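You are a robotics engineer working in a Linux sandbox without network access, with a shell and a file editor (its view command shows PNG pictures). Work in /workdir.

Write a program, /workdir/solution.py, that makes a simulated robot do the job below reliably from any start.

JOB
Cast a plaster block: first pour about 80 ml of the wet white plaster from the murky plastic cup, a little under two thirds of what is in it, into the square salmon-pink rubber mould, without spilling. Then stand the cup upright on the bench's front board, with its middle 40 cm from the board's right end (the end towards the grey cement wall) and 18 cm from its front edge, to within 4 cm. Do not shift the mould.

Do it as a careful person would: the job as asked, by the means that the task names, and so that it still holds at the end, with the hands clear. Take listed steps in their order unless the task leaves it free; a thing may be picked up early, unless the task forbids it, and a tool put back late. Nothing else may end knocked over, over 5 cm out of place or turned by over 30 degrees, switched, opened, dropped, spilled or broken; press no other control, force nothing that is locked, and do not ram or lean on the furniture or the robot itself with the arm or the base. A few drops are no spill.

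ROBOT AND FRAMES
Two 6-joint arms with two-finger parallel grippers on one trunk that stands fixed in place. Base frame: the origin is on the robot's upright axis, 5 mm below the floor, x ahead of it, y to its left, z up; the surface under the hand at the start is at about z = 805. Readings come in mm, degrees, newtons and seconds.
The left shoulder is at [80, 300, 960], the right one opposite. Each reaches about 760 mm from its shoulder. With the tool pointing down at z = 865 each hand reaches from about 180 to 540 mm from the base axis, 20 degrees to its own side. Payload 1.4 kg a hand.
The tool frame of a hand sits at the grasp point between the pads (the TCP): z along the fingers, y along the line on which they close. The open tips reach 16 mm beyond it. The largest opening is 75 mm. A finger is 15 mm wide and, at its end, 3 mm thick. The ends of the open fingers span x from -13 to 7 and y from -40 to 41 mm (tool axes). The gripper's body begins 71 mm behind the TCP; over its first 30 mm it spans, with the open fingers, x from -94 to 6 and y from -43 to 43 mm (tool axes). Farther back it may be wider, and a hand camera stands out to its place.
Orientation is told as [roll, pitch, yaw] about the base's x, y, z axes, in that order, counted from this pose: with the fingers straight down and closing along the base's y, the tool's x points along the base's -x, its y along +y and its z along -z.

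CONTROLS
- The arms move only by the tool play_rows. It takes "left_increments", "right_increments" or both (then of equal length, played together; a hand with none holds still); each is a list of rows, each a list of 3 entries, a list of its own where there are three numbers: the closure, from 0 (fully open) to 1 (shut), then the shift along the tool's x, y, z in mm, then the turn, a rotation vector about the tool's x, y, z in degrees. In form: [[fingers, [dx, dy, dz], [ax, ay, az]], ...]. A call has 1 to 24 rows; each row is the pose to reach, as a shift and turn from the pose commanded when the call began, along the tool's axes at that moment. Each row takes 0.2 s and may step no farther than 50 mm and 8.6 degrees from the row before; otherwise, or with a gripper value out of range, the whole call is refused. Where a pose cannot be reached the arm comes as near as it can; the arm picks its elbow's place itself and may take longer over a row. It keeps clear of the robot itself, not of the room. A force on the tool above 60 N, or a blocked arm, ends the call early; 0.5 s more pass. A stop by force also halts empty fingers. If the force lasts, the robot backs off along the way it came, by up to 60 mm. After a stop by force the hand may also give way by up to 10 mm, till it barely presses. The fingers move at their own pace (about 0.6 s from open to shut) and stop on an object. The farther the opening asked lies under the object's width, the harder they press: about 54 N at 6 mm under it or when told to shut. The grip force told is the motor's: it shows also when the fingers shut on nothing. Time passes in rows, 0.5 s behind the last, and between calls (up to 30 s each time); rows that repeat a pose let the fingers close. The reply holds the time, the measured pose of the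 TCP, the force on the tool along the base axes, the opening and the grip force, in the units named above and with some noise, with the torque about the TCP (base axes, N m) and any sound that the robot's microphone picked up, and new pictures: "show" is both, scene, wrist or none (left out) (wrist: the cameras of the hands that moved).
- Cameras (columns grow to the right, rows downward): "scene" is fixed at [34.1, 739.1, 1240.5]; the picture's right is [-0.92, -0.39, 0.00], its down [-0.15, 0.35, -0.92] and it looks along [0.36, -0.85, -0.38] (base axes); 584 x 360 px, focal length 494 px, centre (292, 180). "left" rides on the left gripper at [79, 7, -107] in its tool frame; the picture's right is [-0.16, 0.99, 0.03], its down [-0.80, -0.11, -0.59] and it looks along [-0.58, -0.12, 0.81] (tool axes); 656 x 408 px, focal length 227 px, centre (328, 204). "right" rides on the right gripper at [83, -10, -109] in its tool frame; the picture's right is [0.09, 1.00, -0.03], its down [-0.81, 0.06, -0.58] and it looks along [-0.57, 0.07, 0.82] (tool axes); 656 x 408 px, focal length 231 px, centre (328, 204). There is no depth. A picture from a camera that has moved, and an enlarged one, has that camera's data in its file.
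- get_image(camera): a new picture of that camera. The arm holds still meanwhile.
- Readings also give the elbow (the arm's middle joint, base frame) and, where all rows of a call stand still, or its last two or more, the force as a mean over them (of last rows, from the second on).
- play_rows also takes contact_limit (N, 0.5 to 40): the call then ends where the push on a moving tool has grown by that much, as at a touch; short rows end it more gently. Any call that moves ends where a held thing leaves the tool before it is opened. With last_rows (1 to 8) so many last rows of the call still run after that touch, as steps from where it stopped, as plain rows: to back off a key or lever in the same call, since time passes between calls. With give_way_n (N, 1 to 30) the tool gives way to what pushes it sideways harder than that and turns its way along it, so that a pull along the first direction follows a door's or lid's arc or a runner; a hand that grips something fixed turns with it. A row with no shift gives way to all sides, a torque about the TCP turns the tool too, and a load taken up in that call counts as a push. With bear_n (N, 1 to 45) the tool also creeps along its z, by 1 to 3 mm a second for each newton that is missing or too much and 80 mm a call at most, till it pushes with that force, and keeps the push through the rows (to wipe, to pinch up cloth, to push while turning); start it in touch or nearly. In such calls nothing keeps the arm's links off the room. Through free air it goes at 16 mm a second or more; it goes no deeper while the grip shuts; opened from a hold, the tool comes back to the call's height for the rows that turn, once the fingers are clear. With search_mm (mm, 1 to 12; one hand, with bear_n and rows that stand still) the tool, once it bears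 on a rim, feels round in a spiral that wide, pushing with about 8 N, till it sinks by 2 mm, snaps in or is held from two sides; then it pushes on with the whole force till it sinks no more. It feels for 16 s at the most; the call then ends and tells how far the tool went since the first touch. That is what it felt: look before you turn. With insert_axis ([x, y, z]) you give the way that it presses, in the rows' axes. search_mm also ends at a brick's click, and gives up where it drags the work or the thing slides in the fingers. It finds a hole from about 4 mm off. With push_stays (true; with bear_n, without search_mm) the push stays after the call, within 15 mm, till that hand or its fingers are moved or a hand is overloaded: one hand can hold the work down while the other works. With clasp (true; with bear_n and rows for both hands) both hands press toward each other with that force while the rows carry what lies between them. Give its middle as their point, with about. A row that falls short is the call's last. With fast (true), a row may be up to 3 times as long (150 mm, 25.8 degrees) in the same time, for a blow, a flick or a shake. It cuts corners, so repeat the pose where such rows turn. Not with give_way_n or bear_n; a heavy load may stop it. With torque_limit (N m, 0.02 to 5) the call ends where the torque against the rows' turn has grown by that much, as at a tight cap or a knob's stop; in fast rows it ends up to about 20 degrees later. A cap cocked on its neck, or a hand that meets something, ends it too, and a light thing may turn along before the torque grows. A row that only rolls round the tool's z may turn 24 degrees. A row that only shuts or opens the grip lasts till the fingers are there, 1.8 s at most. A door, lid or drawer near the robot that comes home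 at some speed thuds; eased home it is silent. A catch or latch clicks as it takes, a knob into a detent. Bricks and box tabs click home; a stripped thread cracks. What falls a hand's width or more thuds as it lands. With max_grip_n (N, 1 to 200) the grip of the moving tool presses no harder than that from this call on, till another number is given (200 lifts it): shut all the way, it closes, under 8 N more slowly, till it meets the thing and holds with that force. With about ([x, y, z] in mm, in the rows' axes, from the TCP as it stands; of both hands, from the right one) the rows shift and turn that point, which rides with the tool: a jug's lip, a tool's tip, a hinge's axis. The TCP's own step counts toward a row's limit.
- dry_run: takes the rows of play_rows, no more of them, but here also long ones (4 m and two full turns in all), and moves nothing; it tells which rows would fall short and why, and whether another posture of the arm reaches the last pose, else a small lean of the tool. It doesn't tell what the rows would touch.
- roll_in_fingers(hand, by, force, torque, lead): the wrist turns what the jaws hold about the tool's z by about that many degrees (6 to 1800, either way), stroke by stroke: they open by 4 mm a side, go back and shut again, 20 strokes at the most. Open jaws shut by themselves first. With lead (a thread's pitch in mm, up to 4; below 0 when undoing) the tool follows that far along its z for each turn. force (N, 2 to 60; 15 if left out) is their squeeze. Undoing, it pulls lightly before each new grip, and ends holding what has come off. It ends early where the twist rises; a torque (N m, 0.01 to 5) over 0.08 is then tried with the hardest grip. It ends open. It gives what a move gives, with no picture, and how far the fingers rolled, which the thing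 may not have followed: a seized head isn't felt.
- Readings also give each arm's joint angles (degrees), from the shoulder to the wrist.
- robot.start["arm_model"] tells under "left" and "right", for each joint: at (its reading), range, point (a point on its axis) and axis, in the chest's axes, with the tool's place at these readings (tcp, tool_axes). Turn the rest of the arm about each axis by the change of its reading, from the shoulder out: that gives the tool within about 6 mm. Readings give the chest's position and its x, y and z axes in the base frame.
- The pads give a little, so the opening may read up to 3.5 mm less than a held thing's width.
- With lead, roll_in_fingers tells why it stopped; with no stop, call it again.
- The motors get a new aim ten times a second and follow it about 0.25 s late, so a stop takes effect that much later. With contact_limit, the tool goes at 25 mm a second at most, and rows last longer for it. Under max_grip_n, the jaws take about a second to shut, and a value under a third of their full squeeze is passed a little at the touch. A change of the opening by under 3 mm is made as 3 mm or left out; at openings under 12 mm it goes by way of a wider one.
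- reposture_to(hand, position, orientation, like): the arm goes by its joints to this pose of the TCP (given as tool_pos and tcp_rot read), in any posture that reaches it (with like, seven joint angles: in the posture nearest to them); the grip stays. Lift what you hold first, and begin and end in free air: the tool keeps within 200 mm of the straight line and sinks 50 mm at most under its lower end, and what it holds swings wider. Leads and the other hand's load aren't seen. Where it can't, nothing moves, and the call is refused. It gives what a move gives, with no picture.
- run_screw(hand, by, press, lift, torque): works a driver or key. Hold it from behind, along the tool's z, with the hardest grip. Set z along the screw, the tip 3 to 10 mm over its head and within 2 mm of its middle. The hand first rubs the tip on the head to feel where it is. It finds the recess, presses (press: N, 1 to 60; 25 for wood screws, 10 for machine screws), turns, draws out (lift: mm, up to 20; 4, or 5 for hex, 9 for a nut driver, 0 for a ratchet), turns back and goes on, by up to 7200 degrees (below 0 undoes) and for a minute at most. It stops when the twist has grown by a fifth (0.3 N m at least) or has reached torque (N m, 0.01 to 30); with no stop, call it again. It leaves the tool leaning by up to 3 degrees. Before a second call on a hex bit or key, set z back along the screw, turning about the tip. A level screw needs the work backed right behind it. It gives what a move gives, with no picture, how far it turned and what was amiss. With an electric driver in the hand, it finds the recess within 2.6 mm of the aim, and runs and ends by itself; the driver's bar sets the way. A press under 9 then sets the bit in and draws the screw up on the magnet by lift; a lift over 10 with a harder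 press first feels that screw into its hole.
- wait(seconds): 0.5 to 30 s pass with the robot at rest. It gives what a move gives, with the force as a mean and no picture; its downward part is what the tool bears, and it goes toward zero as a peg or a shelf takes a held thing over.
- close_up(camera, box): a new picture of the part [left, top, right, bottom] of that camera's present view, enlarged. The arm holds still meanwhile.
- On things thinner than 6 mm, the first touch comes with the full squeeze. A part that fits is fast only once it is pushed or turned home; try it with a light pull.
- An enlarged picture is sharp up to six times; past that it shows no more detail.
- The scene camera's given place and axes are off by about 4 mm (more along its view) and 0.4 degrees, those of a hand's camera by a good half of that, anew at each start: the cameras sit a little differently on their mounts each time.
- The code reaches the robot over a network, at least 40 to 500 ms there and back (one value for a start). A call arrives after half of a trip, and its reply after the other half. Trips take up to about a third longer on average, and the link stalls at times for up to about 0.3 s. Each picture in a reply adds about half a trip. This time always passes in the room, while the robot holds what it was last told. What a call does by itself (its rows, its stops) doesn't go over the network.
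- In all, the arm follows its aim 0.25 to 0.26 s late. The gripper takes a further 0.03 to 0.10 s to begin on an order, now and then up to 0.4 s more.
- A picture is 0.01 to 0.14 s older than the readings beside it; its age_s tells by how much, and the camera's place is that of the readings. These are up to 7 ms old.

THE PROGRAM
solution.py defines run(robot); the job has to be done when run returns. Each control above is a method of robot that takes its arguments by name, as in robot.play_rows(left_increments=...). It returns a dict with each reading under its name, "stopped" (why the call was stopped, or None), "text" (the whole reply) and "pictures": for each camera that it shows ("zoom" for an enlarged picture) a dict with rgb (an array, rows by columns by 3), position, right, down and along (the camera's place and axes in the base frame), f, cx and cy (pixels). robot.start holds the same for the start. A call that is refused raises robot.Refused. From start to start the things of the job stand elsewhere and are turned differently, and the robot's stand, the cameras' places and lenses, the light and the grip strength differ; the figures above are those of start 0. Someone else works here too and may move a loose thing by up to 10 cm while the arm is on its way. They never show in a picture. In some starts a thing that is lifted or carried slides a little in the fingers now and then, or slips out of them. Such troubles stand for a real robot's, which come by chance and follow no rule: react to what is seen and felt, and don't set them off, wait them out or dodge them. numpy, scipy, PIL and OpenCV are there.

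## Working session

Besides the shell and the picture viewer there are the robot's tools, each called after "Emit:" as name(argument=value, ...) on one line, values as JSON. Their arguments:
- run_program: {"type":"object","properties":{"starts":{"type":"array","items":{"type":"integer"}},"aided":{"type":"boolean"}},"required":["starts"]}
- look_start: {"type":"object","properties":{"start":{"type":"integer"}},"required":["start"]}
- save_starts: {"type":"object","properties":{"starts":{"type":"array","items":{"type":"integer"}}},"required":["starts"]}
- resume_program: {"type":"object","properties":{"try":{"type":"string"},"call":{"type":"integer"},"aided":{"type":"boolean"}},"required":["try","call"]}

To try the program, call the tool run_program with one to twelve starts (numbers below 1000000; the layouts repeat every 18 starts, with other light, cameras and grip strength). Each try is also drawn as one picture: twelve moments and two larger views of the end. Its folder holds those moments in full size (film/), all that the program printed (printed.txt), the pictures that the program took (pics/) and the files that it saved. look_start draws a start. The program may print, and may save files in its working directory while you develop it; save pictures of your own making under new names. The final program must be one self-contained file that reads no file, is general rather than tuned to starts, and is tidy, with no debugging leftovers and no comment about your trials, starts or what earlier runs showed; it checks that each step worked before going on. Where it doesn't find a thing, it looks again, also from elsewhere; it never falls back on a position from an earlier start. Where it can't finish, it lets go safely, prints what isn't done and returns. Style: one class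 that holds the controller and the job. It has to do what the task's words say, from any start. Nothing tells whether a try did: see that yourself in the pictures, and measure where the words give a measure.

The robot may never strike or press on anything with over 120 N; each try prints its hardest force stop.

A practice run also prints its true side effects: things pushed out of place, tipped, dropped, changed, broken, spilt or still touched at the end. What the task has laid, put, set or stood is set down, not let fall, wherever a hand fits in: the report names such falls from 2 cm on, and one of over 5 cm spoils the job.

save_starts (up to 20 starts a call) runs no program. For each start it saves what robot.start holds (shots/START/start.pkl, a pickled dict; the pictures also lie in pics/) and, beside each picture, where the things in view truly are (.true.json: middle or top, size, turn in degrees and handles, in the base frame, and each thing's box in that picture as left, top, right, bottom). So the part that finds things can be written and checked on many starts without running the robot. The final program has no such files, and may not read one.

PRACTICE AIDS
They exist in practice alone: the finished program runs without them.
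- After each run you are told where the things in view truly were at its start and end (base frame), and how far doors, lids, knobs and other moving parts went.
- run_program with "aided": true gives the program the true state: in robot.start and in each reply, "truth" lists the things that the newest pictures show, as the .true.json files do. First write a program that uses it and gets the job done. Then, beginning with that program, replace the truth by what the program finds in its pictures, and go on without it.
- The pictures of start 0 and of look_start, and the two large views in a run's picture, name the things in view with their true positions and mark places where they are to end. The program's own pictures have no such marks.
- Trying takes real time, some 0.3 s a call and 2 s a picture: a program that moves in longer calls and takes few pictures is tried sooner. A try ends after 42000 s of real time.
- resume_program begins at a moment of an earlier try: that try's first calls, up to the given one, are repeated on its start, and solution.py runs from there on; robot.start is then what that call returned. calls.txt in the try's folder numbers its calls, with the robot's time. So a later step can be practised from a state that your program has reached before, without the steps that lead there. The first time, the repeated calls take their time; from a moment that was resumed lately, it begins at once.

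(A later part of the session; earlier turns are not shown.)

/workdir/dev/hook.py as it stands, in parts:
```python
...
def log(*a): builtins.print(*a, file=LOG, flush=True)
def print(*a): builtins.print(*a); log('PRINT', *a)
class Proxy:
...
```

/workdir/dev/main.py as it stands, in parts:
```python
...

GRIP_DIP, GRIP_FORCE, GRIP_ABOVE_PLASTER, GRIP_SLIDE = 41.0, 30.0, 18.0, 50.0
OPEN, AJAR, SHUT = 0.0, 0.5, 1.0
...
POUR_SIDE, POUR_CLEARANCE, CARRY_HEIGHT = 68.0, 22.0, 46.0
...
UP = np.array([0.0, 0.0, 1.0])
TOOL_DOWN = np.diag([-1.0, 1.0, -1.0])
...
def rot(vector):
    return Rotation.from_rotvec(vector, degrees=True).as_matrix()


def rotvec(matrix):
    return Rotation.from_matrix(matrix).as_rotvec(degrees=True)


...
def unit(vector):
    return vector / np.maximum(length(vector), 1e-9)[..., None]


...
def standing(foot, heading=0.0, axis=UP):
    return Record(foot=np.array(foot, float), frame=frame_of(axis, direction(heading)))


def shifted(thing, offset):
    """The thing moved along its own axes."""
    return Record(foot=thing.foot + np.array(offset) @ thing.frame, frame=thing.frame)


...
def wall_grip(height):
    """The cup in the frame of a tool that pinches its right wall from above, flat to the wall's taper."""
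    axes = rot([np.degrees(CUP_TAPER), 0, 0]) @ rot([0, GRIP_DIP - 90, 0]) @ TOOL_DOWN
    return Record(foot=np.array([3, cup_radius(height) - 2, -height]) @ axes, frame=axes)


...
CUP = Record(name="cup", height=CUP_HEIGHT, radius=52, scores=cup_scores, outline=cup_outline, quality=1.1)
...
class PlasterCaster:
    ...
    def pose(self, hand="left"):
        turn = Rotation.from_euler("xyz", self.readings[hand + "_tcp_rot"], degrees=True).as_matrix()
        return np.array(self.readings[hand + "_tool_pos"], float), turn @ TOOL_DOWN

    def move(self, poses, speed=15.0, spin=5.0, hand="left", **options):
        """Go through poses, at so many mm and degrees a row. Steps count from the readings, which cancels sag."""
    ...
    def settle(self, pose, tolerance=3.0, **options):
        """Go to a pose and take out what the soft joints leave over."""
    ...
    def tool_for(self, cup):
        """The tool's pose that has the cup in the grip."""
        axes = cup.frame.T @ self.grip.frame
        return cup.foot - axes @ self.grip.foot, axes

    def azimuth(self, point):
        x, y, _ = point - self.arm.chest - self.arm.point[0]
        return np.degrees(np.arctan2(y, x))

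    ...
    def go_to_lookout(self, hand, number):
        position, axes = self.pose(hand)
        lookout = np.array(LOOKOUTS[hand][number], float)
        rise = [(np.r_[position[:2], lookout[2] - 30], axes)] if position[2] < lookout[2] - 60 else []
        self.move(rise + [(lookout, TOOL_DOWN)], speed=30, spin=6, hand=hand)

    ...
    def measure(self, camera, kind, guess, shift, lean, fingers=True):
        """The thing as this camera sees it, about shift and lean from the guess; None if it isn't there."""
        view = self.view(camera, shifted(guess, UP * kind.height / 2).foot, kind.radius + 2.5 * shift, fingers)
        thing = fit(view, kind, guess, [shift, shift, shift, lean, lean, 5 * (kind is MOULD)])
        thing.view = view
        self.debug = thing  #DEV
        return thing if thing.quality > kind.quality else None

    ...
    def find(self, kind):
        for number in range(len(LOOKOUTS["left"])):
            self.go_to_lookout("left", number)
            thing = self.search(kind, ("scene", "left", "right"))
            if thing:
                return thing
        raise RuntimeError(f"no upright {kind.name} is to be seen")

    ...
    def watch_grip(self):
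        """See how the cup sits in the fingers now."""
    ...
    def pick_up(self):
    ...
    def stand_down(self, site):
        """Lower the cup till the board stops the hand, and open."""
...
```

View /workdir/runs/012_start6/film.png

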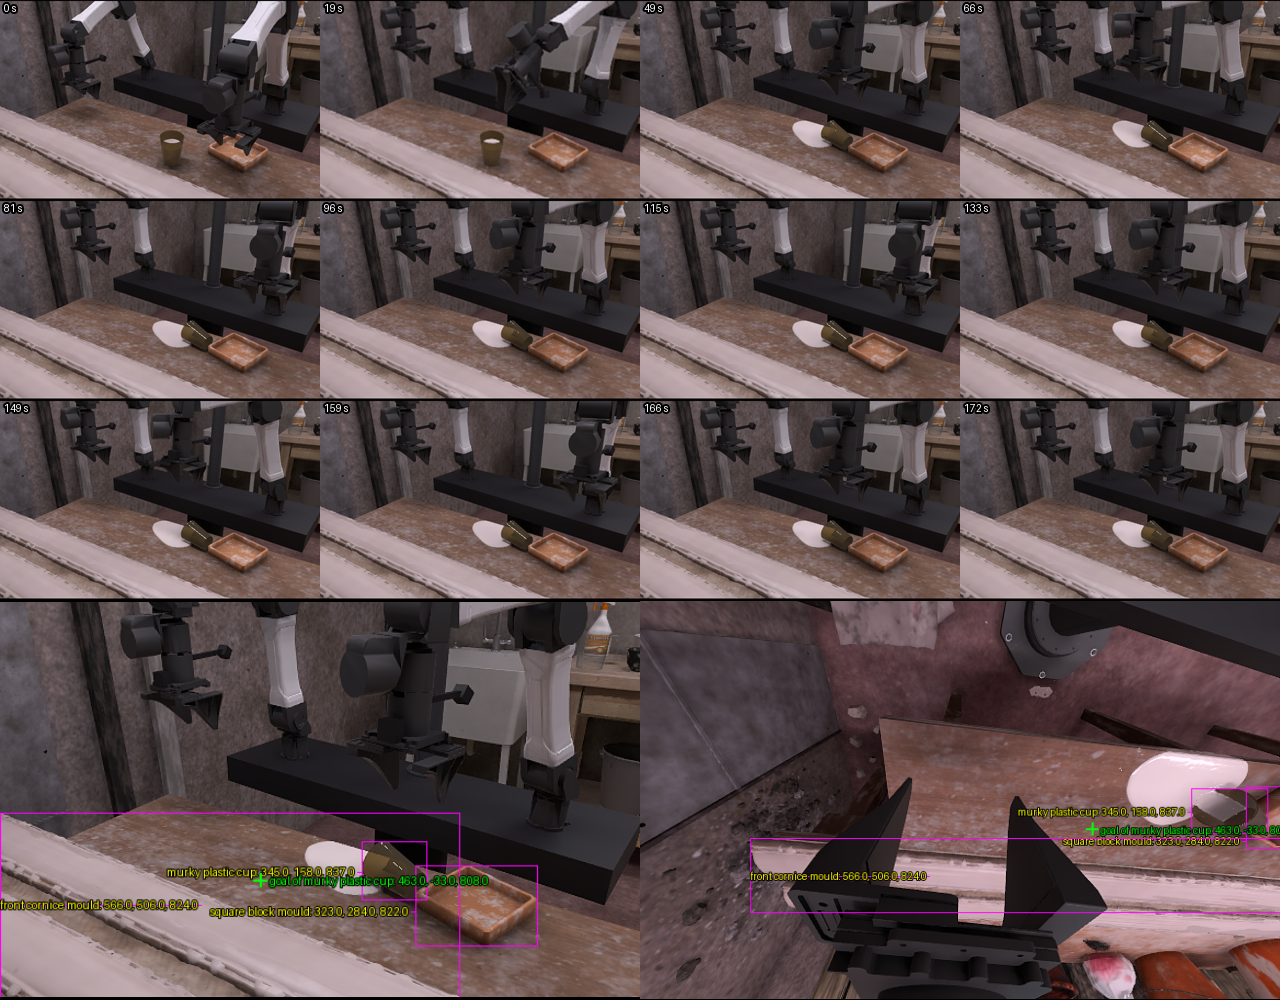

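```bash
cd /workdir/dev; grep -h '^X' ../runs/010_*/log.txt | cut -c1-220 | head -40; cat > x5.py <<'EOF'

MODE='across'
def across_grip(dip,h):
    axes=rot([0,dip-90,0])@TOOL_DOWN
    return Record(foot=np.array([1,0,-h])@axes,frame=axes)
class X(Dev):
    def log_grip(s):
        g=s.grip; log('X  ',g.frame@-g.foot,rotvec(g.frame@s.g0.frame.T),s.readings['left_finger_gap'],s.readings['left_grasp_force'],'t',s.readings['clock'])
    def take(s):
        global GRIP_FORCE
        if MODE=='wall':
            s.g0=wall_grip(77); return s.pick_up()
        cup=s.find(CUP); h=s.azimuth(cup.foot)+25; s.g0=s.grip=across_grip(37,33); s.closure=OPEN
        for stop,(back,up) in enumerate([(75,100),(62,62),(50,10),(25,2),(0,0)]):
            s.site=standing(cup.foot,h,cup.frame[2])
            s.settle(s.tool_for(shifted(s.site,[-back,0,up])),tolerance=2.5+up/10,speed=8+up/5)
            cup=s.measure('left',CUP,s.site,*((5,1) if stop else (15,3)),fingers=back>30) or cup
        s.site=standing(cup.foot,h,cup.frame[2])
        for GRIP_FORCE in (2.5,5.5):
            s.set_fingers(SHUT); log('X F',GRIP_FORCE,s.readings['left_finger_gap'],s.readings['left_grasp_force'])
        s.watch_grip(); s.settle(s.tool_for(shifted(s.site,UP*CARRY_HEIGHT)),tolerance=6,speed=8); s.watch_grip()
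    def withdraw(s):
        if MODE!='wall':
            s.set_fingers(OPEN); p,a=s.pose(); b=-unit(a[:,2]*[1,1,0]); s.move([(p+30*b+8*UP,a),(p+70*b+45*UP,a)],speed=8)
        super().withdraw()
    def set_fingers(s,c): super().set_fingers(OPEN if c==AJAR and MODE!='wall' else c)
    def go(s):
        for k in range(3):
            try:
                s.take()
                for leg in range(4):
                    c=shifted(s.site,UP*CARRY_HEIGHT); c.foot+=np.array([10,-90,0])*(leg%2==0)
                    s.move([s.tool_for(c)],speed=10); s.watch_grip()
                s.stand_down(s.site)
            except RuntimeError as e:
                log('X !!',e,s.readings['left_finger_gap'],s.readings['left_grasp_force'],s.readings['stopped'],s.readings['clock']); s.set_fingers(AJAR)
                if 'no upright' in str(e): return
            s.withdraw()
def run(robot):
    d=X(Proxy(robot)); d.go_to_lookout('right',0); d.go()
EOF
cat main.py hook.py x5.py > ../solution.py
```

```text
X 37 33 1 8 [-0.4  0.7 33.5] (62.3, 7.8) [1, 13, 18, 14] 62.0
X 37 33 14 8 [-15.4   0.2  33.1] (58.3, 8.4) [0, 15, 33, 0] 58.3
X 31 42 13 8 [-12.2   0.   42.8] (60.5, 7.8) [1, 13, 30, 2] 60.5
X 45 20 8 8 [-8.6  0.8 18.6] (60.5, 9.2) [5, 11, 27, 5] 60.5
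X 50 28 -5 8 [ 5.6  0.1 28.7] (60.8, 4.1) [4, 12, 29, 4] 60.1
X 20 66 3 8 [-2.3 -0.2 67.6] (65.4, 8.4) [1, 12, 15, 19] 65.4
X 37 33 1 8 [ 0.3  1.2 33.5] (61.3, 5.1) [3, 12, 20, 14] 61.3
X 37 33 14 8 [-13.3   0.2  34.3] (58.3, 5.3) [6, 20, 37, 13] 58.6
X 31 42 13 8 [-12.3  -0.1  42.6] (57.6, 7.9) [1, 14, 24, 9] 57.4
X 45 20 8 8 [-6.3 -0.5 20.3] (55.6, 5.5) [3, 10, 26, 8] 55.5
X 37 33 1 8 [-0.1 -0.6 33.3] (61.6, 5.1) [2, 12, 19, 14] 60.8
X 37 33 14 8 [-15.2   0.   31.9] (54.5, 5.3) [1, 14, 32, 1] 53.0
X 31 42 13 8 [-13.5  -0.4  41.6] (56.0, 6.2) [1, 14, 31, 2] 55.9
X 45 20 8 8 [-7.3  0.3 19.9] (57.4, 4.9) [1, 14, 30, 3] 57.4
X 50 28 -5 8 [ 6.6  0.6 28.9] (59.9, 7.1) [3, 12, 24, 7] 59.7
X 37 33 1 8 [-0.   0.8 34.3] (58.2, 8.0) [1, 13, 30, 2] 58.2
X 37 33 14 8 [-13.6   1.   33.8] (58.8, 6.5) [2, 16, 34, 2] 57.8
X 31 42 13 8 [-12.6   0.1  42.2] (55.6, 9.2) [1, 15, 32, 0] 55.6
X 45 20 8 8 [-10.3   0.1  17.2] (53.2, 7.2) [4, 11, 29, 4] 50.8
X 50 28 -5 8 [ 6.3  0.6 28.4] (54.6, 7.0) [2, 12, 29, 3] 53.6
X 20 66 3 8 [-2.4 -1.  65.1] (55.6, 10.6) [2, 13, 28, 9] 55.4
X 37 33 1 8 [-1.5 -0.2 32.3] (61.8, 8.5) [1, 13, 31, 1] 61.5
X 37 33 14 8 [-13.8  -0.3  34.7] (57.6, 5.4) [0, 15, 33, 2] 56.4
X 31 42 13 8 [-12.5   0.6  42.1] (57.9, 6.1) [1, 14, 32, 1] 57.9
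X 45 20 8 8 [-9.1 -0.2 17.2] (60.0, 6.1) [0, 14, 32, 1] 60.0
X 50 28 -5 8 [ 6.3 -0.6 28.8] (60.9, 4.4) [3, 11, 27, 8] 60.3
X 20 66 3 8 [-2.8 -0.6 65. ] (65.1, 8.5) [0, 15, 32, 1] 65.1
X 37 33 1 8 [-2.   0.9 31.7] (62.6, 11.0) [2, 12, 27, 12] 61.9
X 37 33 14 8 [-14.6  -0.7  33. ] (60.2, 8.0) [4, 28, 42, 13] 58.0
X 31 42 13 8 [-13.2  -0.6  43.3] (61.0, 5.1) [13, 18, 17, 4] 60.5
```

Emit:
run_program(starts=[1,2,6,4], aided=true)

```text
start 1: the program ran to its end; ended at 122 s after 131 calls; force stops 0; side effects: none; picture: runs/013_start1/film.png
truly, at the start (base frame, mm): murky plastic cup middle [445.0, -17.0, 837.0], turned 49.0 degrees; square block mould middle [424.0, 237.0, 809.0], turned -46.0 degrees; right of the front board top [476.0, -211.0, 795.0], turned -89.0 degrees
truly, at the end (base frame, mm): murky plastic cup middle [439.0, -15.0, 837.0], turned 48.0 degrees; square block mould middle [424.0, 237.0, 809.0], turned -46.0 degrees; right of the front board top [476.0, -211.0, 795.0], turned -89.0 degrees

start 2: the program ran to its end; ended at 164 s after 159 calls; force stops 0; side effects: cup broken; picture: runs/013_start2/film.png
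truly, at the start (base frame, mm): murky plastic cup middle [422.0, -48.0, 840.0], turned -61.0 degrees; square block mould middle [492.0, 201.0, 811.0], turned -101.0 degrees; right of the front board top [413.0, -250.0, 797.0], turned -96.0 degrees; front cornice mould middle [681.0, 379.0, 813.0], turned -96.0 degrees
truly, at the end (base frame, mm): murky plastic cup middle [417.0, -48.0, 840.0], turned -69.0 degrees; square block mould middle [492.0, 201.0, 811.0], turned -101.0 degrees; right of the front board top [413.0, -250.0, 797.0], turned -96.0 degrees; front cornice mould middle [681.0, 379.0, 813.0], turned -96.0 degrees

start 6: the program ran to its end; ended at 213 s after 180 calls; force stops 0; side effects: none; picture: runs/013_start6/film.png
truly, at the start (base frame, mm): murky plastic cup middle [473.0, 148.0, 851.0], turned -170.0 degrees; square block mould middle [323.0, 284.0, 822.0], turned 78.0 degrees; right of the front board top [437.0, -166.0, 808.0], turned -84.0 degrees; front cornice mould middle [566.0, 506.0, 824.0], turned -84.0 degrees; back cornice mould middle [725.0, 523.0, 824.0], turned -84.0 degrees
truly, at the end (base frame, mm): murky plastic cup middle [483.0, 139.0, 851.0], turned -177.0 degrees; square block mould middle [323.0, 284.0, 822.0], turned 78.0 degrees; right of the front board top [437.0, -166.0, 808.0], turned -84.0 degrees; front cornice mould middle [566.0, 506.0, 824.0], turned -84.0 degrees

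start 4: the program ran to its end; ended at 113 s after 130 calls; force stops 0; side effects: cup broken; picture: runs/013_start4/film.png
truly, at the start (base frame, mm): murky plastic cup middle [424.0, -27.0, 852.0], turned 77.0 degrees; square block mould middle [478.0, 215.0, 823.0], turned -16.0 degrees; right of the front board top [409.0, -291.0, 809.0], turned -96.0 degrees; front cornice mould middle [678.0, 338.0, 825.0], turned -96.0 degrees; back cornice mould middle [837.0, 321.0, 825.0], turned -96.0 degrees
truly, at the end (base frame, mm): murky plastic cup middle [434.0, -35.0, 852.0], turned 83.0 degrees; square block mould middle [478.0, 215.0, 823.0], turned -16.0 degrees; right of the front board top [409.0, -291.0, 809.0], turned -96.0 degrees; front cornice mould middle [678.0, 338.0, 825.0], turned -96.0 degrees
```

```bash
cd /workdir/runs; for s in 1 2 6 4; do echo == $s; grep -E '^X|heard' 013_start$s/log.txt | cut -c1-200; done
```

```text
== 1
X F 2.5 63.3 1.8
X F 5.5 59.5 7.2
X !! the cup is not to be seen in the fingers 59.5 7.2 None 21.3
X F 2.5 59.8 6.1
X F 5.5 59.8 5.6
X !! the cup is not to be seen in the fingers 59.8 5.6 None 52.8
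X F 2.5 60.0 6.5
X F 5.5 60.0 5.8
X   [-12.4  -1.4  36.7] [-0.5  5.8  0.4] 60.0 5.8 t 84.7
X   [-18.2  -1.3  39.2] [ 0.7  5.4 -0.6] 59.8 5.4 t 89.1
X   [-16.   -0.1  37.7] [ 0.7  3.1 -0.5] 59.8 4.7 t 92.5
X   [-16.3  -0.6  37.3] [ 0.5  2.7 -0.4] 59.8 5.3 t 95.6
X   [-16.2  -0.4  37.2] [ 0.8  3.4 -0.6] 59.8 5.4 t 98.8
X   [-15.9  -0.6  38. ] [ 0.5  5.3 -0.4] 59.8 5.3 t 101.9
== 2
X F 2.5 56.6 16.1
heard: crack
X F 5.5 54.3 6.1
X !! the cup is not to be seen in the fingers 54.3 6.1 None 24.9
X F 2.5 54.9 3.3
X F 5.5 52.4 6.3
X   [-5.9  0.5 29.4] [-0.1 -0.8  0.1] 52.4 6.3 t 60.8
X   [-6.9  2.6 39.7] [ 2.1  0.8 -1.6] 54.5 3.7 t 65.5
X   [-8.2  2.8 41. ] [ 2.3  2.5 -1.8] 54.5 4.1 t 68.9
X   [-5.8  3.2 45.5] [ 3.3  2.9 -2.6] 54.3 3.9 t 72.2
X   [-6.   2.8 45.2] [ 3.1  3.6 -2.5] 54.3 3.4 t 75.8
X   [-6.2  3.1 46.4] [ 2.9  2.5 -2.3] 54.3 3.5 t 79.1
X F 2.5 54.3 1.7
X F 5.5 52.1 6.1
X   [-2.9  0.9 29.7] [ 0.3 -1.6 -0.2] 52.1 6.1 t 124.4
X   [-3.9  1.  29.9] [ 0.2 -0.9 -0.2] 52.1 6.0 t 128.6
X   [-2.6  1.6 33.4] [ 0.8 -0.6 -0.6] 52.1 6.4 t 132.1
X   [-2.7  2.3 34.3] [ 0.9 -0.6 -0.6] 52.1 6.1 t 135.5
X   [-2.8  1.8 34. ] [ 0.9  0.  -0.7] 52.1 5.9 t 138.7
X   [-3.   1.7 34.3] [ 0.8 -0.3 -0.6] 52.1 6.3 t 141.8
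== 6
X F 2.5 61.2 7.2
X F 5.5 61.5 6.1
X   [-1.3  1.5 31.9] [ 0.2 -0.1 -0.1] 61.5 6.1 t 28.9
X   [-2.5  1.8 33.8] [ 0.6  3.2 -0.5] 61.5 6.4 t 33.6
X   [-3.1  2.1 33.7] [ 0.6  3.3 -0.5] 61.5 6.1 t 37.2
X   [-2.6  1.7 34.2] [ 0.5  3.2 -0.4] 61.5 5.9 t 40.8
X   [-2.4  1.9 33.4] [ 0.4  3.  -0.3] 61.5 6.0 t 44.4
X   [-2.9  1.6 34.1] [ 0.6  3.4 -0.5] 61.5 6.0 t 48.0
X F 2.5 61.2 6.7
X F 5.5 61.5 6.0
X   [-2.   1.  33.8] [-0.3  0.3  0.2] 61.5 6.0 t 96.5
X   [-5.   2.3 37.5] [ 1.   5.3 -0.8] 61.5 5.5 t 101.0
X   [-5.5  2.2 38.2] [ 0.8  5.7 -0.6] 61.5 6.3 t 104.6
X   [-5.5  2.1 38.3] [ 0.8  5.5 -0.6] 61.5 5.7 t 108.4
X   [-6.4  4.4 41.4] [ 2.7  5.2 -2.2] 61.5 5.6 t 112.0
X   [-5.2  3.9 41.5] [ 2.9  6.2 -2.4] 61.5 6.3 t 116.8
X F 2.5 60.9 6.5
X F 5.5 61.2 7.2
X   [-1.7  1.1 34.1] [-0.2 -0.8  0.1] 61.2 7.2 t 167.5
X   [-3.9  1.2 36.7] [ 0.1  1.6 -0.1] 61.2 6.1 t 172.2
X   [-2.7  1.2 35.5] [-0.   2.4  0. ] 61.2 6.4 t 176.2
X   [-3.4  1.  37. ] [-0.  3.  0.] 61.2 6.2 t 179.9
X   [-3.   0.8 36.1] [-0.1  2.8  0.1] 61.2 7.0 t 183.6
X   [-3.6  1.1 36.8] [ 0.   3.2 -0. ] 61.2 7.2 t 187.2
== 4
X F 2.5 60.8 3.9
X F 5.5 60.8 3.5
X   [-5.7  0.5 34.4] [-0.4  1.9  0.3] 60.8 3.5 t 19.8
X   [-13.1   2.3  42.6] [ 1.6  4.7 -1.3] 60.0 6.1 t 23.8
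X   [-11.3   2.9  44.7] [ 2.5  4.1 -2.1] 59.8 5.4 t 26.6
X   [-10.7   2.9  45.1] [ 2.6  3.8 -2.1] 59.8 5.1 t 29.5
X   [-10.6   3.6  48. ] [ 3.4  4.9 -2.8] 59.8 5.3 t 32.3
X   [-10.7   3.4  47.9] [ 3.5  5.5 -2.9] 59.8 5.0 t 35.1
X F 2.5 60.2 2.0
heard: crack
X F 5.5 54.2 8.9
X !! the cup is not to be seen in the fingers 54.2 8.9 None 70.1
X F 2.5 55.0 4.6
X F 5.5 55.2 4.7
X !! the cup is not to be seen in the fingers 55.2 4.7 None 101.1
```

```bash
cd /workdir/dev; sed -i "s/^MODE='across'/MODE='wall'/" x5.py; cat main.py hook.py x5.py > ../solution.py; grep -v '^ view' ../runs/012_start1/log.txt | awk '/PRINT/{f=1} f' | grep -A8 set_fingers | sed -n 10,20p | cut -c1-200
```

```text
--
mv 60 t 53.4 l pick_up>set_fingers [411.  -67.3 869.3] err [ 0.5 -0.1 -0.8] [-0.3 -0.3 -0.1] F [-2.0, 2.2, 1.1] gap 7.8 39.0 tilt 0.0
  FIT 26 left cup ok q1.66 [429.6 -47.4 793.4] d [-1.6  1.8  2. ] turn [-0.4 -1.3  0. ] tilt 2.2
  GRIP tcp in cup [ -1.5 -29.6  75. ] rot [-0.5  1.3 -4.9] gap 7.8 t 53.4 pick_up>watch_grip tilt 0
mv 63 t 56.1 l pick_up>settle [404.7 -57.2 890. ] err [ -9.3   8.5 -25. ] [2.8 3.1 0.2] F [-2.8, 2.3, -4.8] gap 4.6 27.7 tilt 0.0
mv 64 t 57.6 l pick_up>settle [410.7 -64.  906.7] err [-3.3  1.7 -8.3] [0.8 1.2 0.1] F [0.8, -1.2, -4.1] gap 4.6 27.4 tilt 0.0
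mv 65 t 58.7 l pick_up>settle [415.5 -67.3 916.1] err [ 1.5 -1.6  1.1] [-0.2 -0.2 -0.2] F [-1.2, 2.4, -4.6] gap 4.6 26.7 tilt 0.0
  FIT 27 left cup NO q0.99 [435.7 -45.3 843.4] d [1.6 2.7 3.3] turn [ 0.2 -1.1  0. ] tilt 1.3
  FIT 28 left cup ok q1.90 [439.5 -48.6 825.8] d [  5.3  -0.7 -14.2] turn [ 1.6  2.  -0. ] tilt 3.8
  GRIP tcp in cup [-10.1 -33.5  88.6] rot [-0.2 -1.3 -5. ] gap 4.6 t 58.7 pick_up>watch_grip tilt 0
--
```

Emit:
run_program(starts=[1,2,6,4,8,7], aided=true)

```text
start 1: the program ran to its end; ended at 134 s after 145 calls; force stops 0; side effects: none; picture: runs/014_start1/film.png
truly, at the start (base frame, mm): murky plastic cup middle [445.0, -17.0, 837.0], turned 49.0 degrees; square block mould middle [424.0, 237.0, 809.0], turned -46.0 degrees; right of the front board top [476.0, -211.0, 795.0], turned -89.0 degrees
truly, at the end (base frame, mm): murky plastic cup middle [431.0, -26.0, 837.0], turned 28.0 degrees; square block mould middle [424.0, 237.0, 809.0], turned -46.0 degrees; right of the front board top [476.0, -211.0, 795.0], turned -89.0 degrees

start 2: the program ran to its end; ended at 171 s after 168 calls; force stops 0; side effects: none; picture: runs/014_start2/film.png
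truly, at the start (base frame, mm): murky plastic cup middle [422.0, -48.0, 840.0], turned -61.0 degrees; square block mould middle [492.0, 201.0, 811.0], turned -101.0 degrees; right of the front board top [413.0, -250.0, 797.0], turned -96.0 degrees; front cornice mould middle [681.0, 379.0, 813.0], turned -96.0 degrees
truly, at the end (base frame, mm): murky plastic cup middle [437.0, -66.0, 840.0], turned -51.0 degrees; square block mould middle [492.0, 201.0, 811.0], turned -101.0 degrees; right of the front board top [413.0, -250.0, 797.0], turned -96.0 degrees; front cornice mould middle [681.0, 379.0, 813.0], turned -96.0 degrees

start 6: the program ran to its end; ended at 142 s after 129 calls; force stops 0; side effects: none; picture: runs/014_start6/film.png
truly, at the start (base frame, mm): murky plastic cup middle [473.0, 148.0, 851.0], turned -170.0 degrees; square block mould middle [323.0, 284.0, 822.0], turned 78.0 degrees; right of the front board top [437.0, -166.0, 808.0], turned -84.0 degrees; front cornice mould middle [566.0, 506.0, 824.0], turned -84.0 degrees; back cornice mould middle [725.0, 523.0, 824.0], turned -84.0 degrees
truly, at the end (base frame, mm): murky plastic cup middle [463.0, 94.0, 851.0], turned 167.0 degrees; square block mould middle [323.0, 284.0, 822.0], turned 78.0 degrees; right of the front board top [437.0, -166.0, 808.0], turned -84.0 degrees; front cornice mould middle [566.0, 506.0, 824.0], turned -84.0 degrees

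start 4: the program ran to its end; ended at 147 s after 177 calls; force stops 0; side effects: none; picture: runs/014_start4/film.png
truly, at the start (base frame, mm): murky plastic cup middle [424.0, -27.0, 852.0], turned 77.0 degrees; square block mould middle [478.0, 215.0, 823.0], turned -16.0 degrees; right of the front board top [409.0, -291.0, 809.0], turned -96.0 degrees; front cornice mould middle [678.0, 338.0, 825.0], turned -96.0 degrees; back cornice mould middle [837.0, 321.0, 825.0], turned -96.0 degrees
truly, at the end (base frame, mm): murky plastic cup middle [444.0, -40.0, 852.0], turned 47.0 degrees; square block mould middle [478.0, 215.0, 823.0], turned -16.0 degrees; right of the front board top [409.0, -291.0, 809.0], turned -96.0 degrees; front cornice mould middle [678.0, 338.0, 825.0], turned -96.0 degrees

start 8: the program ran to its end; ended at 150 s after 175 calls; force stops 0; side effects: none; picture: runs/014_start8/film.png
truly, at the start (base frame, mm): murky plastic cup middle [505.0, -52.0, 836.0], turned -128.0 degrees; square block mould middle [534.0, 203.0, 808.0], turned -106.0 degrees; right of the front board top [471.0, -277.0, 794.0], turned -94.0 degrees
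truly, at the end (base frame, mm): murky plastic cup middle [511.0, -73.0, 836.0], turned -156.0 degrees; square block mould middle [534.0, 203.0, 808.0], turned -106.0 degrees; right of the front board top [471.0, -277.0, 794.0], turned -94.0 degrees; front cornice mould middle [719.0, 360.0, 810.0], turned -94.0 degrees

start 7: the program ran to its end; ended at 132 s after 109 calls; force stops 0; side effects: none; picture: runs/014_start7/film.png
truly, at the start (base frame, mm): murky plastic cup middle [415.0, -101.0, 838.0], turned -157.0 degrees; square block mould middle [464.0, 239.0, 809.0], turned -175.0 degrees; right of the front board top [462.0, -279.0, 795.0], turned -90.0 degrees; front cornice mould middle [662.0, 376.0, 811.0], turned -90.0 degrees; back cornice mould middle [822.0, 376.0, 811.0], turned -90.0 degrees
truly, at the end (base frame, mm): murky plastic cup middle [414.0, -104.0, 838.0], turned -166.0 degrees; square block mould middle [464.0, 239.0, 809.0], turned -175.0 degrees; right of the front board top [462.0, -279.0, 795.0], turned -90.0 degrees; front cornice mould middle [662.0, 376.0, 811.0], turned -90.0 degrees
```

```bash
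cd /workdir/runs; for s in 1 2 6 4 8 7; do echo == $s; grep -E '^X|heard' 014_start$s/log.txt | cut -c1-200; done
```

```text
== 1
X   [ -3.8 -30.3  75.4] [-0.7 -0.1 -4.7] 8.2 37.6 t 20.6
X   [ -3.8 -30.2  75.5] [-0.1  1.  -5.2] 8.1 38.0 t 25.2
X   [ -4.3 -30.4  74.9] [ 0.2  0.4 -5.4] 8.1 37.8 t 28.0
X   [ -4.6 -30.7  75.2] [ 0.   0.2 -5.3] 8.1 37.8 t 31.1
X   [ -5.3 -30.6  76.4] [ 0.8  4.5 -6.2] 7.3 33.3 t 34.0
X   [ -5.6 -30.8  76.2] [ 0.6  4.2 -6. ] 7.3 32.7 t 36.9
X   [ -3.  -30.2  76. ] [-1.   0.5 -4.4] 7.5 37.9 t 72.3
X   [ -4.8 -30.4  76. ] [-0.6 -0.4 -4.7] 7.3 37.1 t 76.0
X   [ -4.7 -30.5  75.3] [-0.4 -0.1 -4.9] 7.3 37.4 t 79.1
X   [ -4.3 -30.2  76. ] [-0.7 -0.2 -4.6] 7.3 37.3 t 82.2
X   [ -4.1 -30.3  75.9] [-0.6  0.  -4.7] 7.3 37.2 t 85.3
X   [ -4.7 -30.3  76.8] [-1.3  1.6 -4.1] 6.8 33.7 t 88.2
X   [ -3.  -29.4  73.5] [-0.6  0.7 -4.8] 7.5 41.4 t 123.8
X !! the left arm was stopped: stopped in row 6 (left hand): the held thing left the tool; the commanded pose is now the measured one 2.9 29.5 stopped in row 6 (left hand): the held thing left the too
== 2
X   [  0.2 -30.2  77.8] [ 0.3 -0.1 -5.5] 6.8 45.1 t 25.4
X   [  0.6 -30.1  77.9] [ 0.8 -0.6 -5.9] 6.7 44.0 t 29.8
X   [  0.2 -30.1  77.5] [ 1.1 -0.7 -6.2] 6.7 44.8 t 33.1
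X   [  1.1 -30.   77.7] [ 1.1 -0.4 -6.1] 6.7 44.2 t 36.5
X   [ -0.6 -30.2  78.1] [ 1.2  1.8 -6.4] 6.3 42.2 t 39.7
X   [ -0.2 -30.4  78.2] [ 1.2  2.2 -6.4] 6.3 43.0 t 42.8
X   [  0.6 -29.8  77. ] [ 0.3 -0.1 -5.5] 6.5 45.4 t 81.2
X   [  0.5 -30.3  76.8] [ 0.7  0.  -5.9] 6.5 45.7 t 85.6
X   [  0.1 -29.8  77. ] [ 0.9  0.3 -6. ] 6.5 45.2 t 88.8
X   [  0.4 -30.   77.4] [ 0.8 -0.  -6. ] 6.5 45.1 t 92.2
X   [ -0.1 -29.9  76.7] [ 1.   0.2 -6.1] 6.5 45.3 t 95.3
X   [ -0.8 -29.7  77.6] [ 0.8  1.1 -6. ] 6.3 44.0 t 98.7
X   [ -1.  -30.5  76.9] [-0.9 -1.4 -4.5] 6.8 28.8 t 137.1
X   [  0.5 -29.6  76.7] [-0.6 -1.6 -4.7] 6.8 29.1 t 141.4
X   [  0.6 -29.9  76.7] [-0.3 -1.6 -4.9] 6.8 29.0 t 144.7
X   [  0.9 -29.7  76.7] [-0.6 -1.5 -4.7] 6.8 29.5 t 148.1
X   [  0.7 -30.1  76.4] [-0.4 -1.4 -4.8] 6.8 28.3 t 151.3
X   [ -1.3 -30.3  79.2] [ 0.3  1.8 -5.6] 5.9 29.4 t 154.4
== 6
X   [ -3.  -26.9  73.5] [-0.9  1.2 -4.5] 9.2 31.7 t 29.5
X !! the cup is not in the fingers 0.0 38.9 stopped in row 3 (left hand): the held thing left the tool; the commanded pose is now the measured one 34.5
X   [ -4.4 -27.6  76.9] [-0.4 -0.4 -4.9] 8.2 26.5 t 66.1
X   [ -4.7 -27.5  76.7] [-0.8 -0.1 -4.5] 8.2 26.6 t 70.8
X   [ -4.8 -27.9  76.9] [-0.9  0.4 -4.5] 8.2 37.9 t 74.4
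X   [ -5.2 -28.   77.3] [-0.7  0.1 -4.7] 8.2 38.3 t 78.0
X   [ -6.5 -27.9  77.8] [-0.8  3.1 -4.7] 6.8 32.3 t 81.6
X   [ -6.3 -28.1  78. ] [-0.9  3.2 -4.6] 6.8 32.2 t 85.3
X   [ -5.6 -27.6  77.1] [ 0.1 -0.3 -5.4] 6.8 44.4 t 130.3
X !! the cup is not to be seen in the fingers 6.8 43.9 None 134.9
== 4
X   [ -3.3 -26.3  73.4] [ 0.5  1.8 -5.7] 10.4 30.3 t 22.4
X   [ -3.2 -26.3  73.5] [ 0.5  1.5 -5.8] 10.4 29.9 t 25.8
X   [ -3.9 -26.3  74.1] [ 0.8  1.5 -6. ] 10.4 30.0 t 28.6
X   [ -3.4 -26.1  73.6] [ 0.6  1.8 -5.8] 10.4 29.9 t 31.4
X   [ -3.4 -25.9  73.5] [ 0.7  1.8 -6. ] 10.4 29.7 t 34.1
X   [ -3.5 -26.4  73.6] [ 0.6  1.7 -5.9] 10.4 29.5 t 36.7
X   [ -1.7 -26.5  75.4] [-1.2  1.4 -4.3] 10.2 31.3 t 68.6
X   [ -2.4 -26.7  75.4] [-1.   1.  -4.4] 10.2 32.5 t 72.0
X   [ -3.6 -26.7  75.5] [-1.   0.2 -4.4] 10.2 30.9 t 74.8
X   [ -4.  -26.9  75.8] [-0.8 -0.5 -4.5] 10.2 31.2 t 77.6
X   [ -6.5 -27.2  76.4] [ 0.3  2.1 -5.6] 9.2 26.1 t 80.2
X   [ -6.5 -27.9  78.1] [ 0.1  7.  -5.6] 8.0 31.6 t 82.8
X   [ -3.1 -26.7  75. ] [-0.9 -0.4 -4.5] 9.4 35.6 t 115.6
X   [-13.6 -30.6  95.5] [ 1.4  3.  -6.7] 4.4 26.5 t 120.4
X   [-14.3 -31.1  95.3] [ 1.5  3.1 -6.7] 4.4 26.4 t 123.3
X   [-15.2 -31.1  95.4] [ 1.4  2.3 -6.6] 4.4 26.3 t 126.1
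X   [-13.3 -31.8  98.7] [ 0.8  3.1 -6.1] 3.6 26.5 t 128.7
X   [-13.9 -31.8  98.7] [ 0.8  2.6 -6. ] 3.6 26.7 t 131.4
== 8
X   [ -2.3 -30.1  74.1] [ 0.3  0.6 -5.6] 8.3 39.1 t 20.6
X   [ -3.1 -30.6  74.6] [ 1.1  4.1 -6.4] 7.8 35.3 t 24.4
X   [ -3.3 -30.1  73.9] [ 1.2  3.8 -6.5] 7.8 35.8 t 27.3
X   [ -3.  -30.3  74.6] [ 1.1  4.3 -6.5] 7.8 35.9 t 30.2
X   [ -3.  -29.7  74.1] [ 1.   4.2 -6.3] 7.8 36.0 t 32.9
X   [ -3.3 -30.7  74.4] [ 1.1  4.  -6.5] 7.8 35.4 t 35.8
X   [ -2.5 -30.2  76. ] [-0.5  0.2 -4.8] 8.3 41.2 t 69.5
X   [ -6.7 -31.   78.2] [ 1.2 10.3 -7. ] 6.1 26.7 t 73.2
X   [ -7.2 -31.6  77.8] [ 1.2 10.3 -7. ] 6.1 27.1 t 76.5
X   [ -6.3 -31.7  78.8] [ 1.1 10.3 -6.9] 6.1 27.4 t 79.2
X   [ -7.1 -31.2  77.5] [ 1.2 10.3 -6.9] 6.0 27.4 t 82.1
X   [ -7.  -31.3  78.3] [ 1.1 10.4 -6.9] 6.0 27.2 t 84.7
X   [ -2.8 -30.1  74. ] [ 0.8  0.8 -6. ] 7.5 41.6 t 118.8
X   [ -3.1 -30.3  74.5] [ 1.1  0.9 -6.2] 7.5 41.1 t 122.5
X   [ -6.5 -31.2  76.6] [ 1.5  8.6 -7.2] 6.3 34.3 t 125.5
X   [ -5.1 -30.9  76.7] [ 1.2 10.  -7. ] 6.3 34.6 t 128.4
X   [ -5.4 -30.7  76.7] [ 1.4  9.8 -7.2] 6.3 34.4 t 130.9
X   [ -5.  -30.6  76.8] [ 1.2 10.4 -6.9] 6.3 34.5 t 133.4
== 7
X !! the cup is not where it was 38.1 0.1 None 26.5
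X   [ -0.6 -28.1  77.4] [-0.6  0.  -4.7] 9.0 34.5 t 61.7
X   [ -2.  -28.8  78. ] [ 1.   2.3 -6.2] 8.4 30.7 t 67.7
X   [ -2.1 -28.6  77.8] [ 0.9  2.4 -6.1] 8.4 31.0 t 71.5
X   [ -2.5 -29.   77.8] [ 1.1  2.7 -6.3] 8.4 29.7 t 75.3
X   [ -1.8 -27.8  77.1] [ 0.8  3.7 -6.2] 8.1 29.3 t 79.4
X   [ -1.6 -28.8  77.7] [ 0.9  4.  -6.2] 8.1 29.1 t 83.3
X !! the cup is not where it was 36.9 0.1 None 122.9
```

```bash
cd /workdir/dev; sed -i "s/41.0, 30.0, 18.0, 50.0/41.0, 200.0, 18.0, 50.0/" main.py; cat main.py hook.py x5.py > ../solution.py
```

```text
(no output)
```

Emit:
run_program(starts=[1,2,6,4,8], aided=true)

```text
start 1: the program ran to its end; ended at 134 s after 145 calls; force stops 0; side effects: none; picture: runs/015_start1/film.png
truly, at the start (base frame, mm): murky plastic cup middle [445.0, -17.0, 837.0], turned 49.0 degrees; square block mould middle [424.0, 237.0, 809.0], turned -46.0 degrees; right of the front board top [476.0, -211.0, 795.0], turned -89.0 degrees
truly, at the end (base frame, mm): murky plastic cup middle [425.0, -51.0, 837.0], turned 35.0 degrees; square block mould middle [424.0, 237.0, 809.0], turned -46.0 degrees; right of the front board top [476.0, -211.0, 795.0], turned -89.0 degrees

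start 2: the program ran to its end; ended at 171 s after 171 calls; force stops 0; side effects: none; picture: runs/015_start2/film.png
truly, at the start (base frame, mm): murky plastic cup middle [422.0, -48.0, 840.0], turned -61.0 degrees; square block mould middle [492.0, 201.0, 811.0], turned -101.0 degrees; right of the front board top [413.0, -250.0, 797.0], turned -96.0 degrees; front cornice mould middle [681.0, 379.0, 813.0], turned -96.0 degrees
truly, at the end (base frame, mm): murky plastic cup middle [440.0, -67.0, 840.0], turned -54.0 degrees; square block mould middle [492.0, 201.0, 811.0], turned -101.0 degrees; right of the front board top [413.0, -250.0, 797.0], turned -96.0 degrees; front cornice mould middle [681.0, 379.0, 813.0], turned -96.0 degrees

start 6: the program ran to its end; ended at 116 s after 103 calls; force stops 0; side effects: something was spilt; picture: runs/015_start6/film.png
truly, at the start (base frame, mm): murky plastic cup middle [473.0, 148.0, 851.0], turned -170.0 degrees; square block mould middle [323.0, 284.0, 822.0], turned 78.0 degrees; right of the front board top [437.0, -166.0, 808.0], turned -84.0 degrees; front cornice mould middle [566.0, 506.0, 824.0], turned -84.0 degrees; back cornice mould middle [725.0, 523.0, 824.0], turned -84.0 degrees
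truly, at the end (base frame, mm): murky plastic cup middle [443.0, 22.0, 851.0], turned 128.0 degrees; square block mould middle [323.0, 284.0, 822.0], turned 78.0 degrees; right of the front board top [437.0, -166.0, 808.0], turned -84.0 degrees; front cornice mould middle [566.0, 506.0, 824.0], turned -84.0 degrees

start 4: the program ran to its end; ended at 139 s after 170 calls; force stops 0; side effects: none; picture: runs/015_start4/film.png
truly, at the start (base frame, mm): murky plastic cup middle [424.0, -27.0, 852.0], turned 77.0 degrees; square block mould middle [478.0, 215.0, 823.0], turned -16.0 degrees; right of the front board top [409.0, -291.0, 809.0], turned -96.0 degrees; front cornice mould middle [678.0, 338.0, 825.0], turned -96.0 degrees; back cornice mould middle [837.0, 321.0, 825.0], turned -96.0 degrees
truly, at the end (base frame, mm): murky plastic cup middle [439.0, -38.0, 852.0], turned 57.0 degrees; square block mould middle [478.0, 215.0, 823.0], turned -16.0 degrees; right of the front board top [409.0, -291.0, 809.0], turned -96.0 degrees; front cornice mould middle [678.0, 338.0, 825.0], turned -96.0 degrees

start 8: the program ran to its end; ended at 125 s after 145 calls; force stops 0; side effects: none; picture: runs/015_start8/film.png
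truly, at the start (base frame, mm): murky plastic cup middle [505.0, -52.0, 836.0], turned -128.0 degrees; square block mould middle [534.0, 203.0, 808.0], turned -106.0 degrees; right of the front board top [471.0, -277.0, 794.0], turned -94.0 degrees
truly, at the end (base frame, mm): murky plastic cup middle [507.0, -67.0, 836.0], turned -152.0 degrees; square block mould middle [534.0, 203.0, 808.0], turned -106.0 degrees; right of the front board top [471.0, -277.0, 794.0], turned -94.0 degrees
```

```bash
cd /workdir/runs; for s in 1 2 6 4 8; do echo == $s; grep -E '^X|heard' 015_start$s/log.txt | cut -c1-140; done
```

```text
== 1
X   [ -3.5 -29.9  73.7] [-0.7  0.5 -4.6] 8.2 55.5 t 21.5
X !! the cup is not in the fingers 0.0 43.6 stopped in row 6 (left hand): the held thing left the tool; the commanded pose is now the measur
X   [ -3.8 -30.7  75.9] [-0.2  1.8 -5.2] 7.0 56.0 t 49.0
X   [ -4.2 -30.4  76.4] [ 0.7  2.7 -6. ] 7.0 55.8 t 53.6
X   [ -4.4 -30.9  76.2] [ 1.   2.8 -6.3] 7.0 56.5 t 56.7
X   [ -3.9 -30.3  76.5] [ 0.6  2.8 -5.9] 7.0 56.0 t 59.8
X   [ -4.2 -30.2  76.3] [ 0.8  3.1 -6.1] 6.9 56.2 t 62.9
X   [ -4.  -30.3  76.6] [ 0.6  3.  -6. ] 6.9 56.2 t 65.9
X   [ -4.1 -30.7  76.2] [-0.6  0.2 -4.7] 7.5 56.4 t 101.0
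X   [ -4.7 -30.9  76.6] [ 0.1  0.8 -5.3] 7.3 56.0 t 105.7
X   [ -6.3 -30.8  77.1] [ 0.3  2.8 -5.7] 6.8 55.6 t 108.8
X   [ -5.6 -31.1  77.6] [-0.1  3.2 -5.3] 6.8 56.4 t 111.8
X   [ -7.  -31.   77.8] [ 0.4  5.4 -5.8] 6.1 55.9 t 114.7
X   [ -6.8 -31.   78.1] [ 0.3  5.5 -5.8] 6.1 56.3 t 117.6
== 2
X   [  1.3 -29.7  75.4] [ 0.4  1.2 -5.7] 6.8 51.3 t 24.6
X   [  1.5 -29.9  75.7] [ 0.8  1.8 -6. ] 6.8 51.0 t 28.8
X   [  0.5 -29.5  75. ] [ 1.   1.  -6.2] 6.8 50.5 t 32.0
X   [ -0.5 -30.1  76.4] [ 1.4  5.5 -6.8] 6.3 50.8 t 35.4
X   [ -0.6 -29.9  75.6] [ 1.5  5.5 -6.9] 6.3 51.0 t 38.5
X   [ -0.8 -30.4  76.1] [ 1.5  5.4 -6.9] 6.3 50.7 t 41.7
X   [  2.  -29.4  74.7] [ 0.   1.  -5.3] 7.0 50.9 t 79.5
X   [  1.4 -29.5  74.7] [ 0.7  1.6 -6. ] 7.0 50.9 t 83.8
X   [  0.8 -29.7  74.4] [ 1.   0.9 -6.2] 7.0 50.8 t 87.1
X   [  1.3 -29.6  74.9] [ 0.9  1.4 -6.1] 6.8 51.5 t 90.6
X   [  1.  -29.6  74.4] [ 0.9  1.2 -6.1] 6.8 50.6 t 93.9
X   [  1.3 -29.5  74.7] [ 1.   1.5 -6.2] 6.8 51.1 t 97.0
X   [  2.  -29.5  74.1] [ 0.7  1.  -5.9] 7.0 51.5 t 135.8
X   [  1.6 -29.3  73.9] [ 0.9  1.5 -6.1] 7.0 50.8 t 140.7
X   [  0.8 -29.   74.4] [ 1.   0.5 -6.1] 7.0 50.5 t 143.9
X   [  2.1 -29.9  74.1] [ 1.   1.3 -6.2] 7.0 50.5 t 147.2
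X   [  0.8 -29.7  73.8] [ 1.3  0.9 -6.4] 7.0 51.3 t 150.4
X   [  2.  -29.5  74.3] [ 1.   1.4 -6.2] 7.0 51.0 t 153.6
== 6
X   [ -3.2 -26.9  73.1] [-0.5  2.2 -4.9] 8.8 50.1 t 28.6
X   [ -3.5 -26.8  72.9] [-0.6  2.7 -4.8] 8.8 50.1 t 33.3
X !! the cup is not in the fingers 0.0 38.8 stopped in row 4 (left hand): the held thing left the tool; the commanded pose is now the measur
X   [ -4.4 -27.9  76.3] [ 0.  -0.1 -5.3] 7.8 49.3 t 64.8
X !! the cup is not in the fingers 0.0 38.0 stopped in row 4 (left hand): the held thing left the tool; the commanded pose is now the measur
X   [ -4.7 -27.4  75.6] [ 0.5  0.7 -5.8] 7.1 50.3 t 102.4
X !! the cup is not in the fingers 0.0 38.4 stopped in row 4 (left hand): the held thing left the tool; the commanded pose is now the measur
== 4
X   [ -2.4 -26.7  74.7] [-0.8  0.9 -4.6] 10.0 57.7 t 20.7
X   [ -4.1 -26.7  75.2] [-0.8 -0.2 -4.6] 10.0 58.2 t 24.1
X   [ -3.3 -26.4  75.1] [-0.6  0.5 -4.7] 10.0 58.5 t 26.7
X   [ -4.4 -27.   75.2] [-0.7 -0.3 -4.6] 10.0 58.1 t 29.5
X   [ -3.8 -26.6  74.9] [-0.8  0.4 -4.5] 10.0 57.4 t 32.1
X   [ -5.3 -27.   75.3] [-0.3  0.5 -5. ] 9.6 57.5 t 34.7
X   [ -3.6 -27.1  76.2] [-0.9  0.7 -4.5] 9.6 58.0 t 65.5
X   [ -4.3 -27.2  76.2] [-0.8  0.6 -4.6] 9.6 57.5 t 68.9
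X   [ -3.7 -26.7  75.9] [-1.   0.9 -4.4] 9.6 57.7 t 71.7
X   [ -4.1 -27.5  76.2] [-0.7  0.6 -4.7] 9.6 58.1 t 74.5
X   [ -4.9 -27.4  76. ] [-0.7 -0.1 -4.7] 9.6 58.0 t 77.1
X   [ -4.  -27.   76.4] [-0.7  0.4 -4.7] 9.6 57.8 t 79.7
X   [ -2.9 -27.   74.3] [-1.5  1.2 -4. ] 10.0 58.0 t 108.7
X   [ -3.8 -27.3  75. ] [-1.3  2.6 -4.2] 9.6 57.6 t 112.1
X   [ -3.9 -27.1  75.3] [-1.4  2.7 -4.1] 9.4 57.4 t 114.9
X   [ -5.  -27.3  76.1] [-1.4  5.  -4.2] 8.2 58.2 t 117.7
X   [ -5.  -27.   76.2] [-1.4  5.4 -4.2] 8.2 57.9 t 120.3
X   [ -6.4 -27.6  77.3] [-0.9  8.4 -4.7] 6.8 58.0 t 122.9
== 8
X   [ -2.6 -30.8  75.8] [-0.2  0.7 -5.1] 7.8 59.8 t 18.6
X   [ -4.1 -31.1  76.6] [ 0.8  3.7 -6.1] 7.1 60.0 t 22.4
X   [ -4.  -30.8  76.4] [ 0.7  4.2 -6.1] 7.1 60.2 t 25.3
X   [ -3.6 -31.6  76.7] [ 0.9  4.1 -6.3] 7.1 60.1 t 28.2
X   [ -3.8 -30.9  76.4] [ 0.8  4.4 -6.2] 7.1 60.2 t 31.1
X   [ -4.  -30.7  76.3] [ 1.   4.2 -6.3] 7.1 60.3 t 34.0
X   [ -2.3 -29.8  73.1] [-0.7  0.7 -4.7] 9.2 60.0 t 67.5
X !! the cup is not in the fingers 0.0 45.9 stopped in row 6 (left hand): the held thing left the tool; the commanded pose is now the measur
X   [ -3.7 -30.6  76.1] [ 0.8  0.7 -6. ] 7.0 60.2 t 93.0
X   [ -3.3 -30.3  77.4] [ 0.8  1.5 -6.1] 7.0 59.9 t 96.7
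X   [ -4.6 -30.4  76.7] [ 1.2  0.8 -6.3] 7.0 60.3 t 99.6
X   [ -4.  -31.4  76.3] [ 1.3  0.9 -6.4] 7.0 59.8 t 102.5
X   [ -4.1 -30.4  76.3] [ 1.2  0.9 -6.4] 7.0 60.1 t 105.5
X   [ -3.9 -30.6  76.8] [ 1.4  0.8 -6.5] 7.0 59.4 t 108.2
```

```bash
cd /workdir/dev; sed -i "s/41.0, 200.0, 18.0, 50.0/41.0, 8.5, 18.0, 50.0/" main.py; cat main.py hook.py x5.py > ../solution.py; cat > xs.py <<'EOF'
import sys,glob,re
import numpy as np
for r in sorted(glob.glob(f'/workdir/runs/{sys.argv[1]}_*'),key=lambda s:int(s.split('start')[1])):
    o='';lt=-99
    for l in open(r+'/log.txt'):
        if l.startswith('X  '):
            v=[float(x) for x in re.findall(r'-?\d+\.?\d*',l)]
            if v[8]-lt>15: o+='\n   x%.0f '%v[0]
            lt=v[8]; o+=' %.0f/%.0f°/%.1f/%.0fN'%(v[2],v[4],v[6],v[7])
        elif l.startswith('X !!'): o+=' !!'+l[4:34]+' '+' '.join(re.findall(r'\d+\.\d+ \d+\.\d+ ',l)[:1]+re.findall(r'row \d+',l)[:1]);lt=-99
        elif l.startswith('X C'): o+='\n '+l.strip()
        elif 'heard' in l: o+=' '+l.strip()
    print(r.split('_')[-1],o)
EOF
```

```text
(no output)
```

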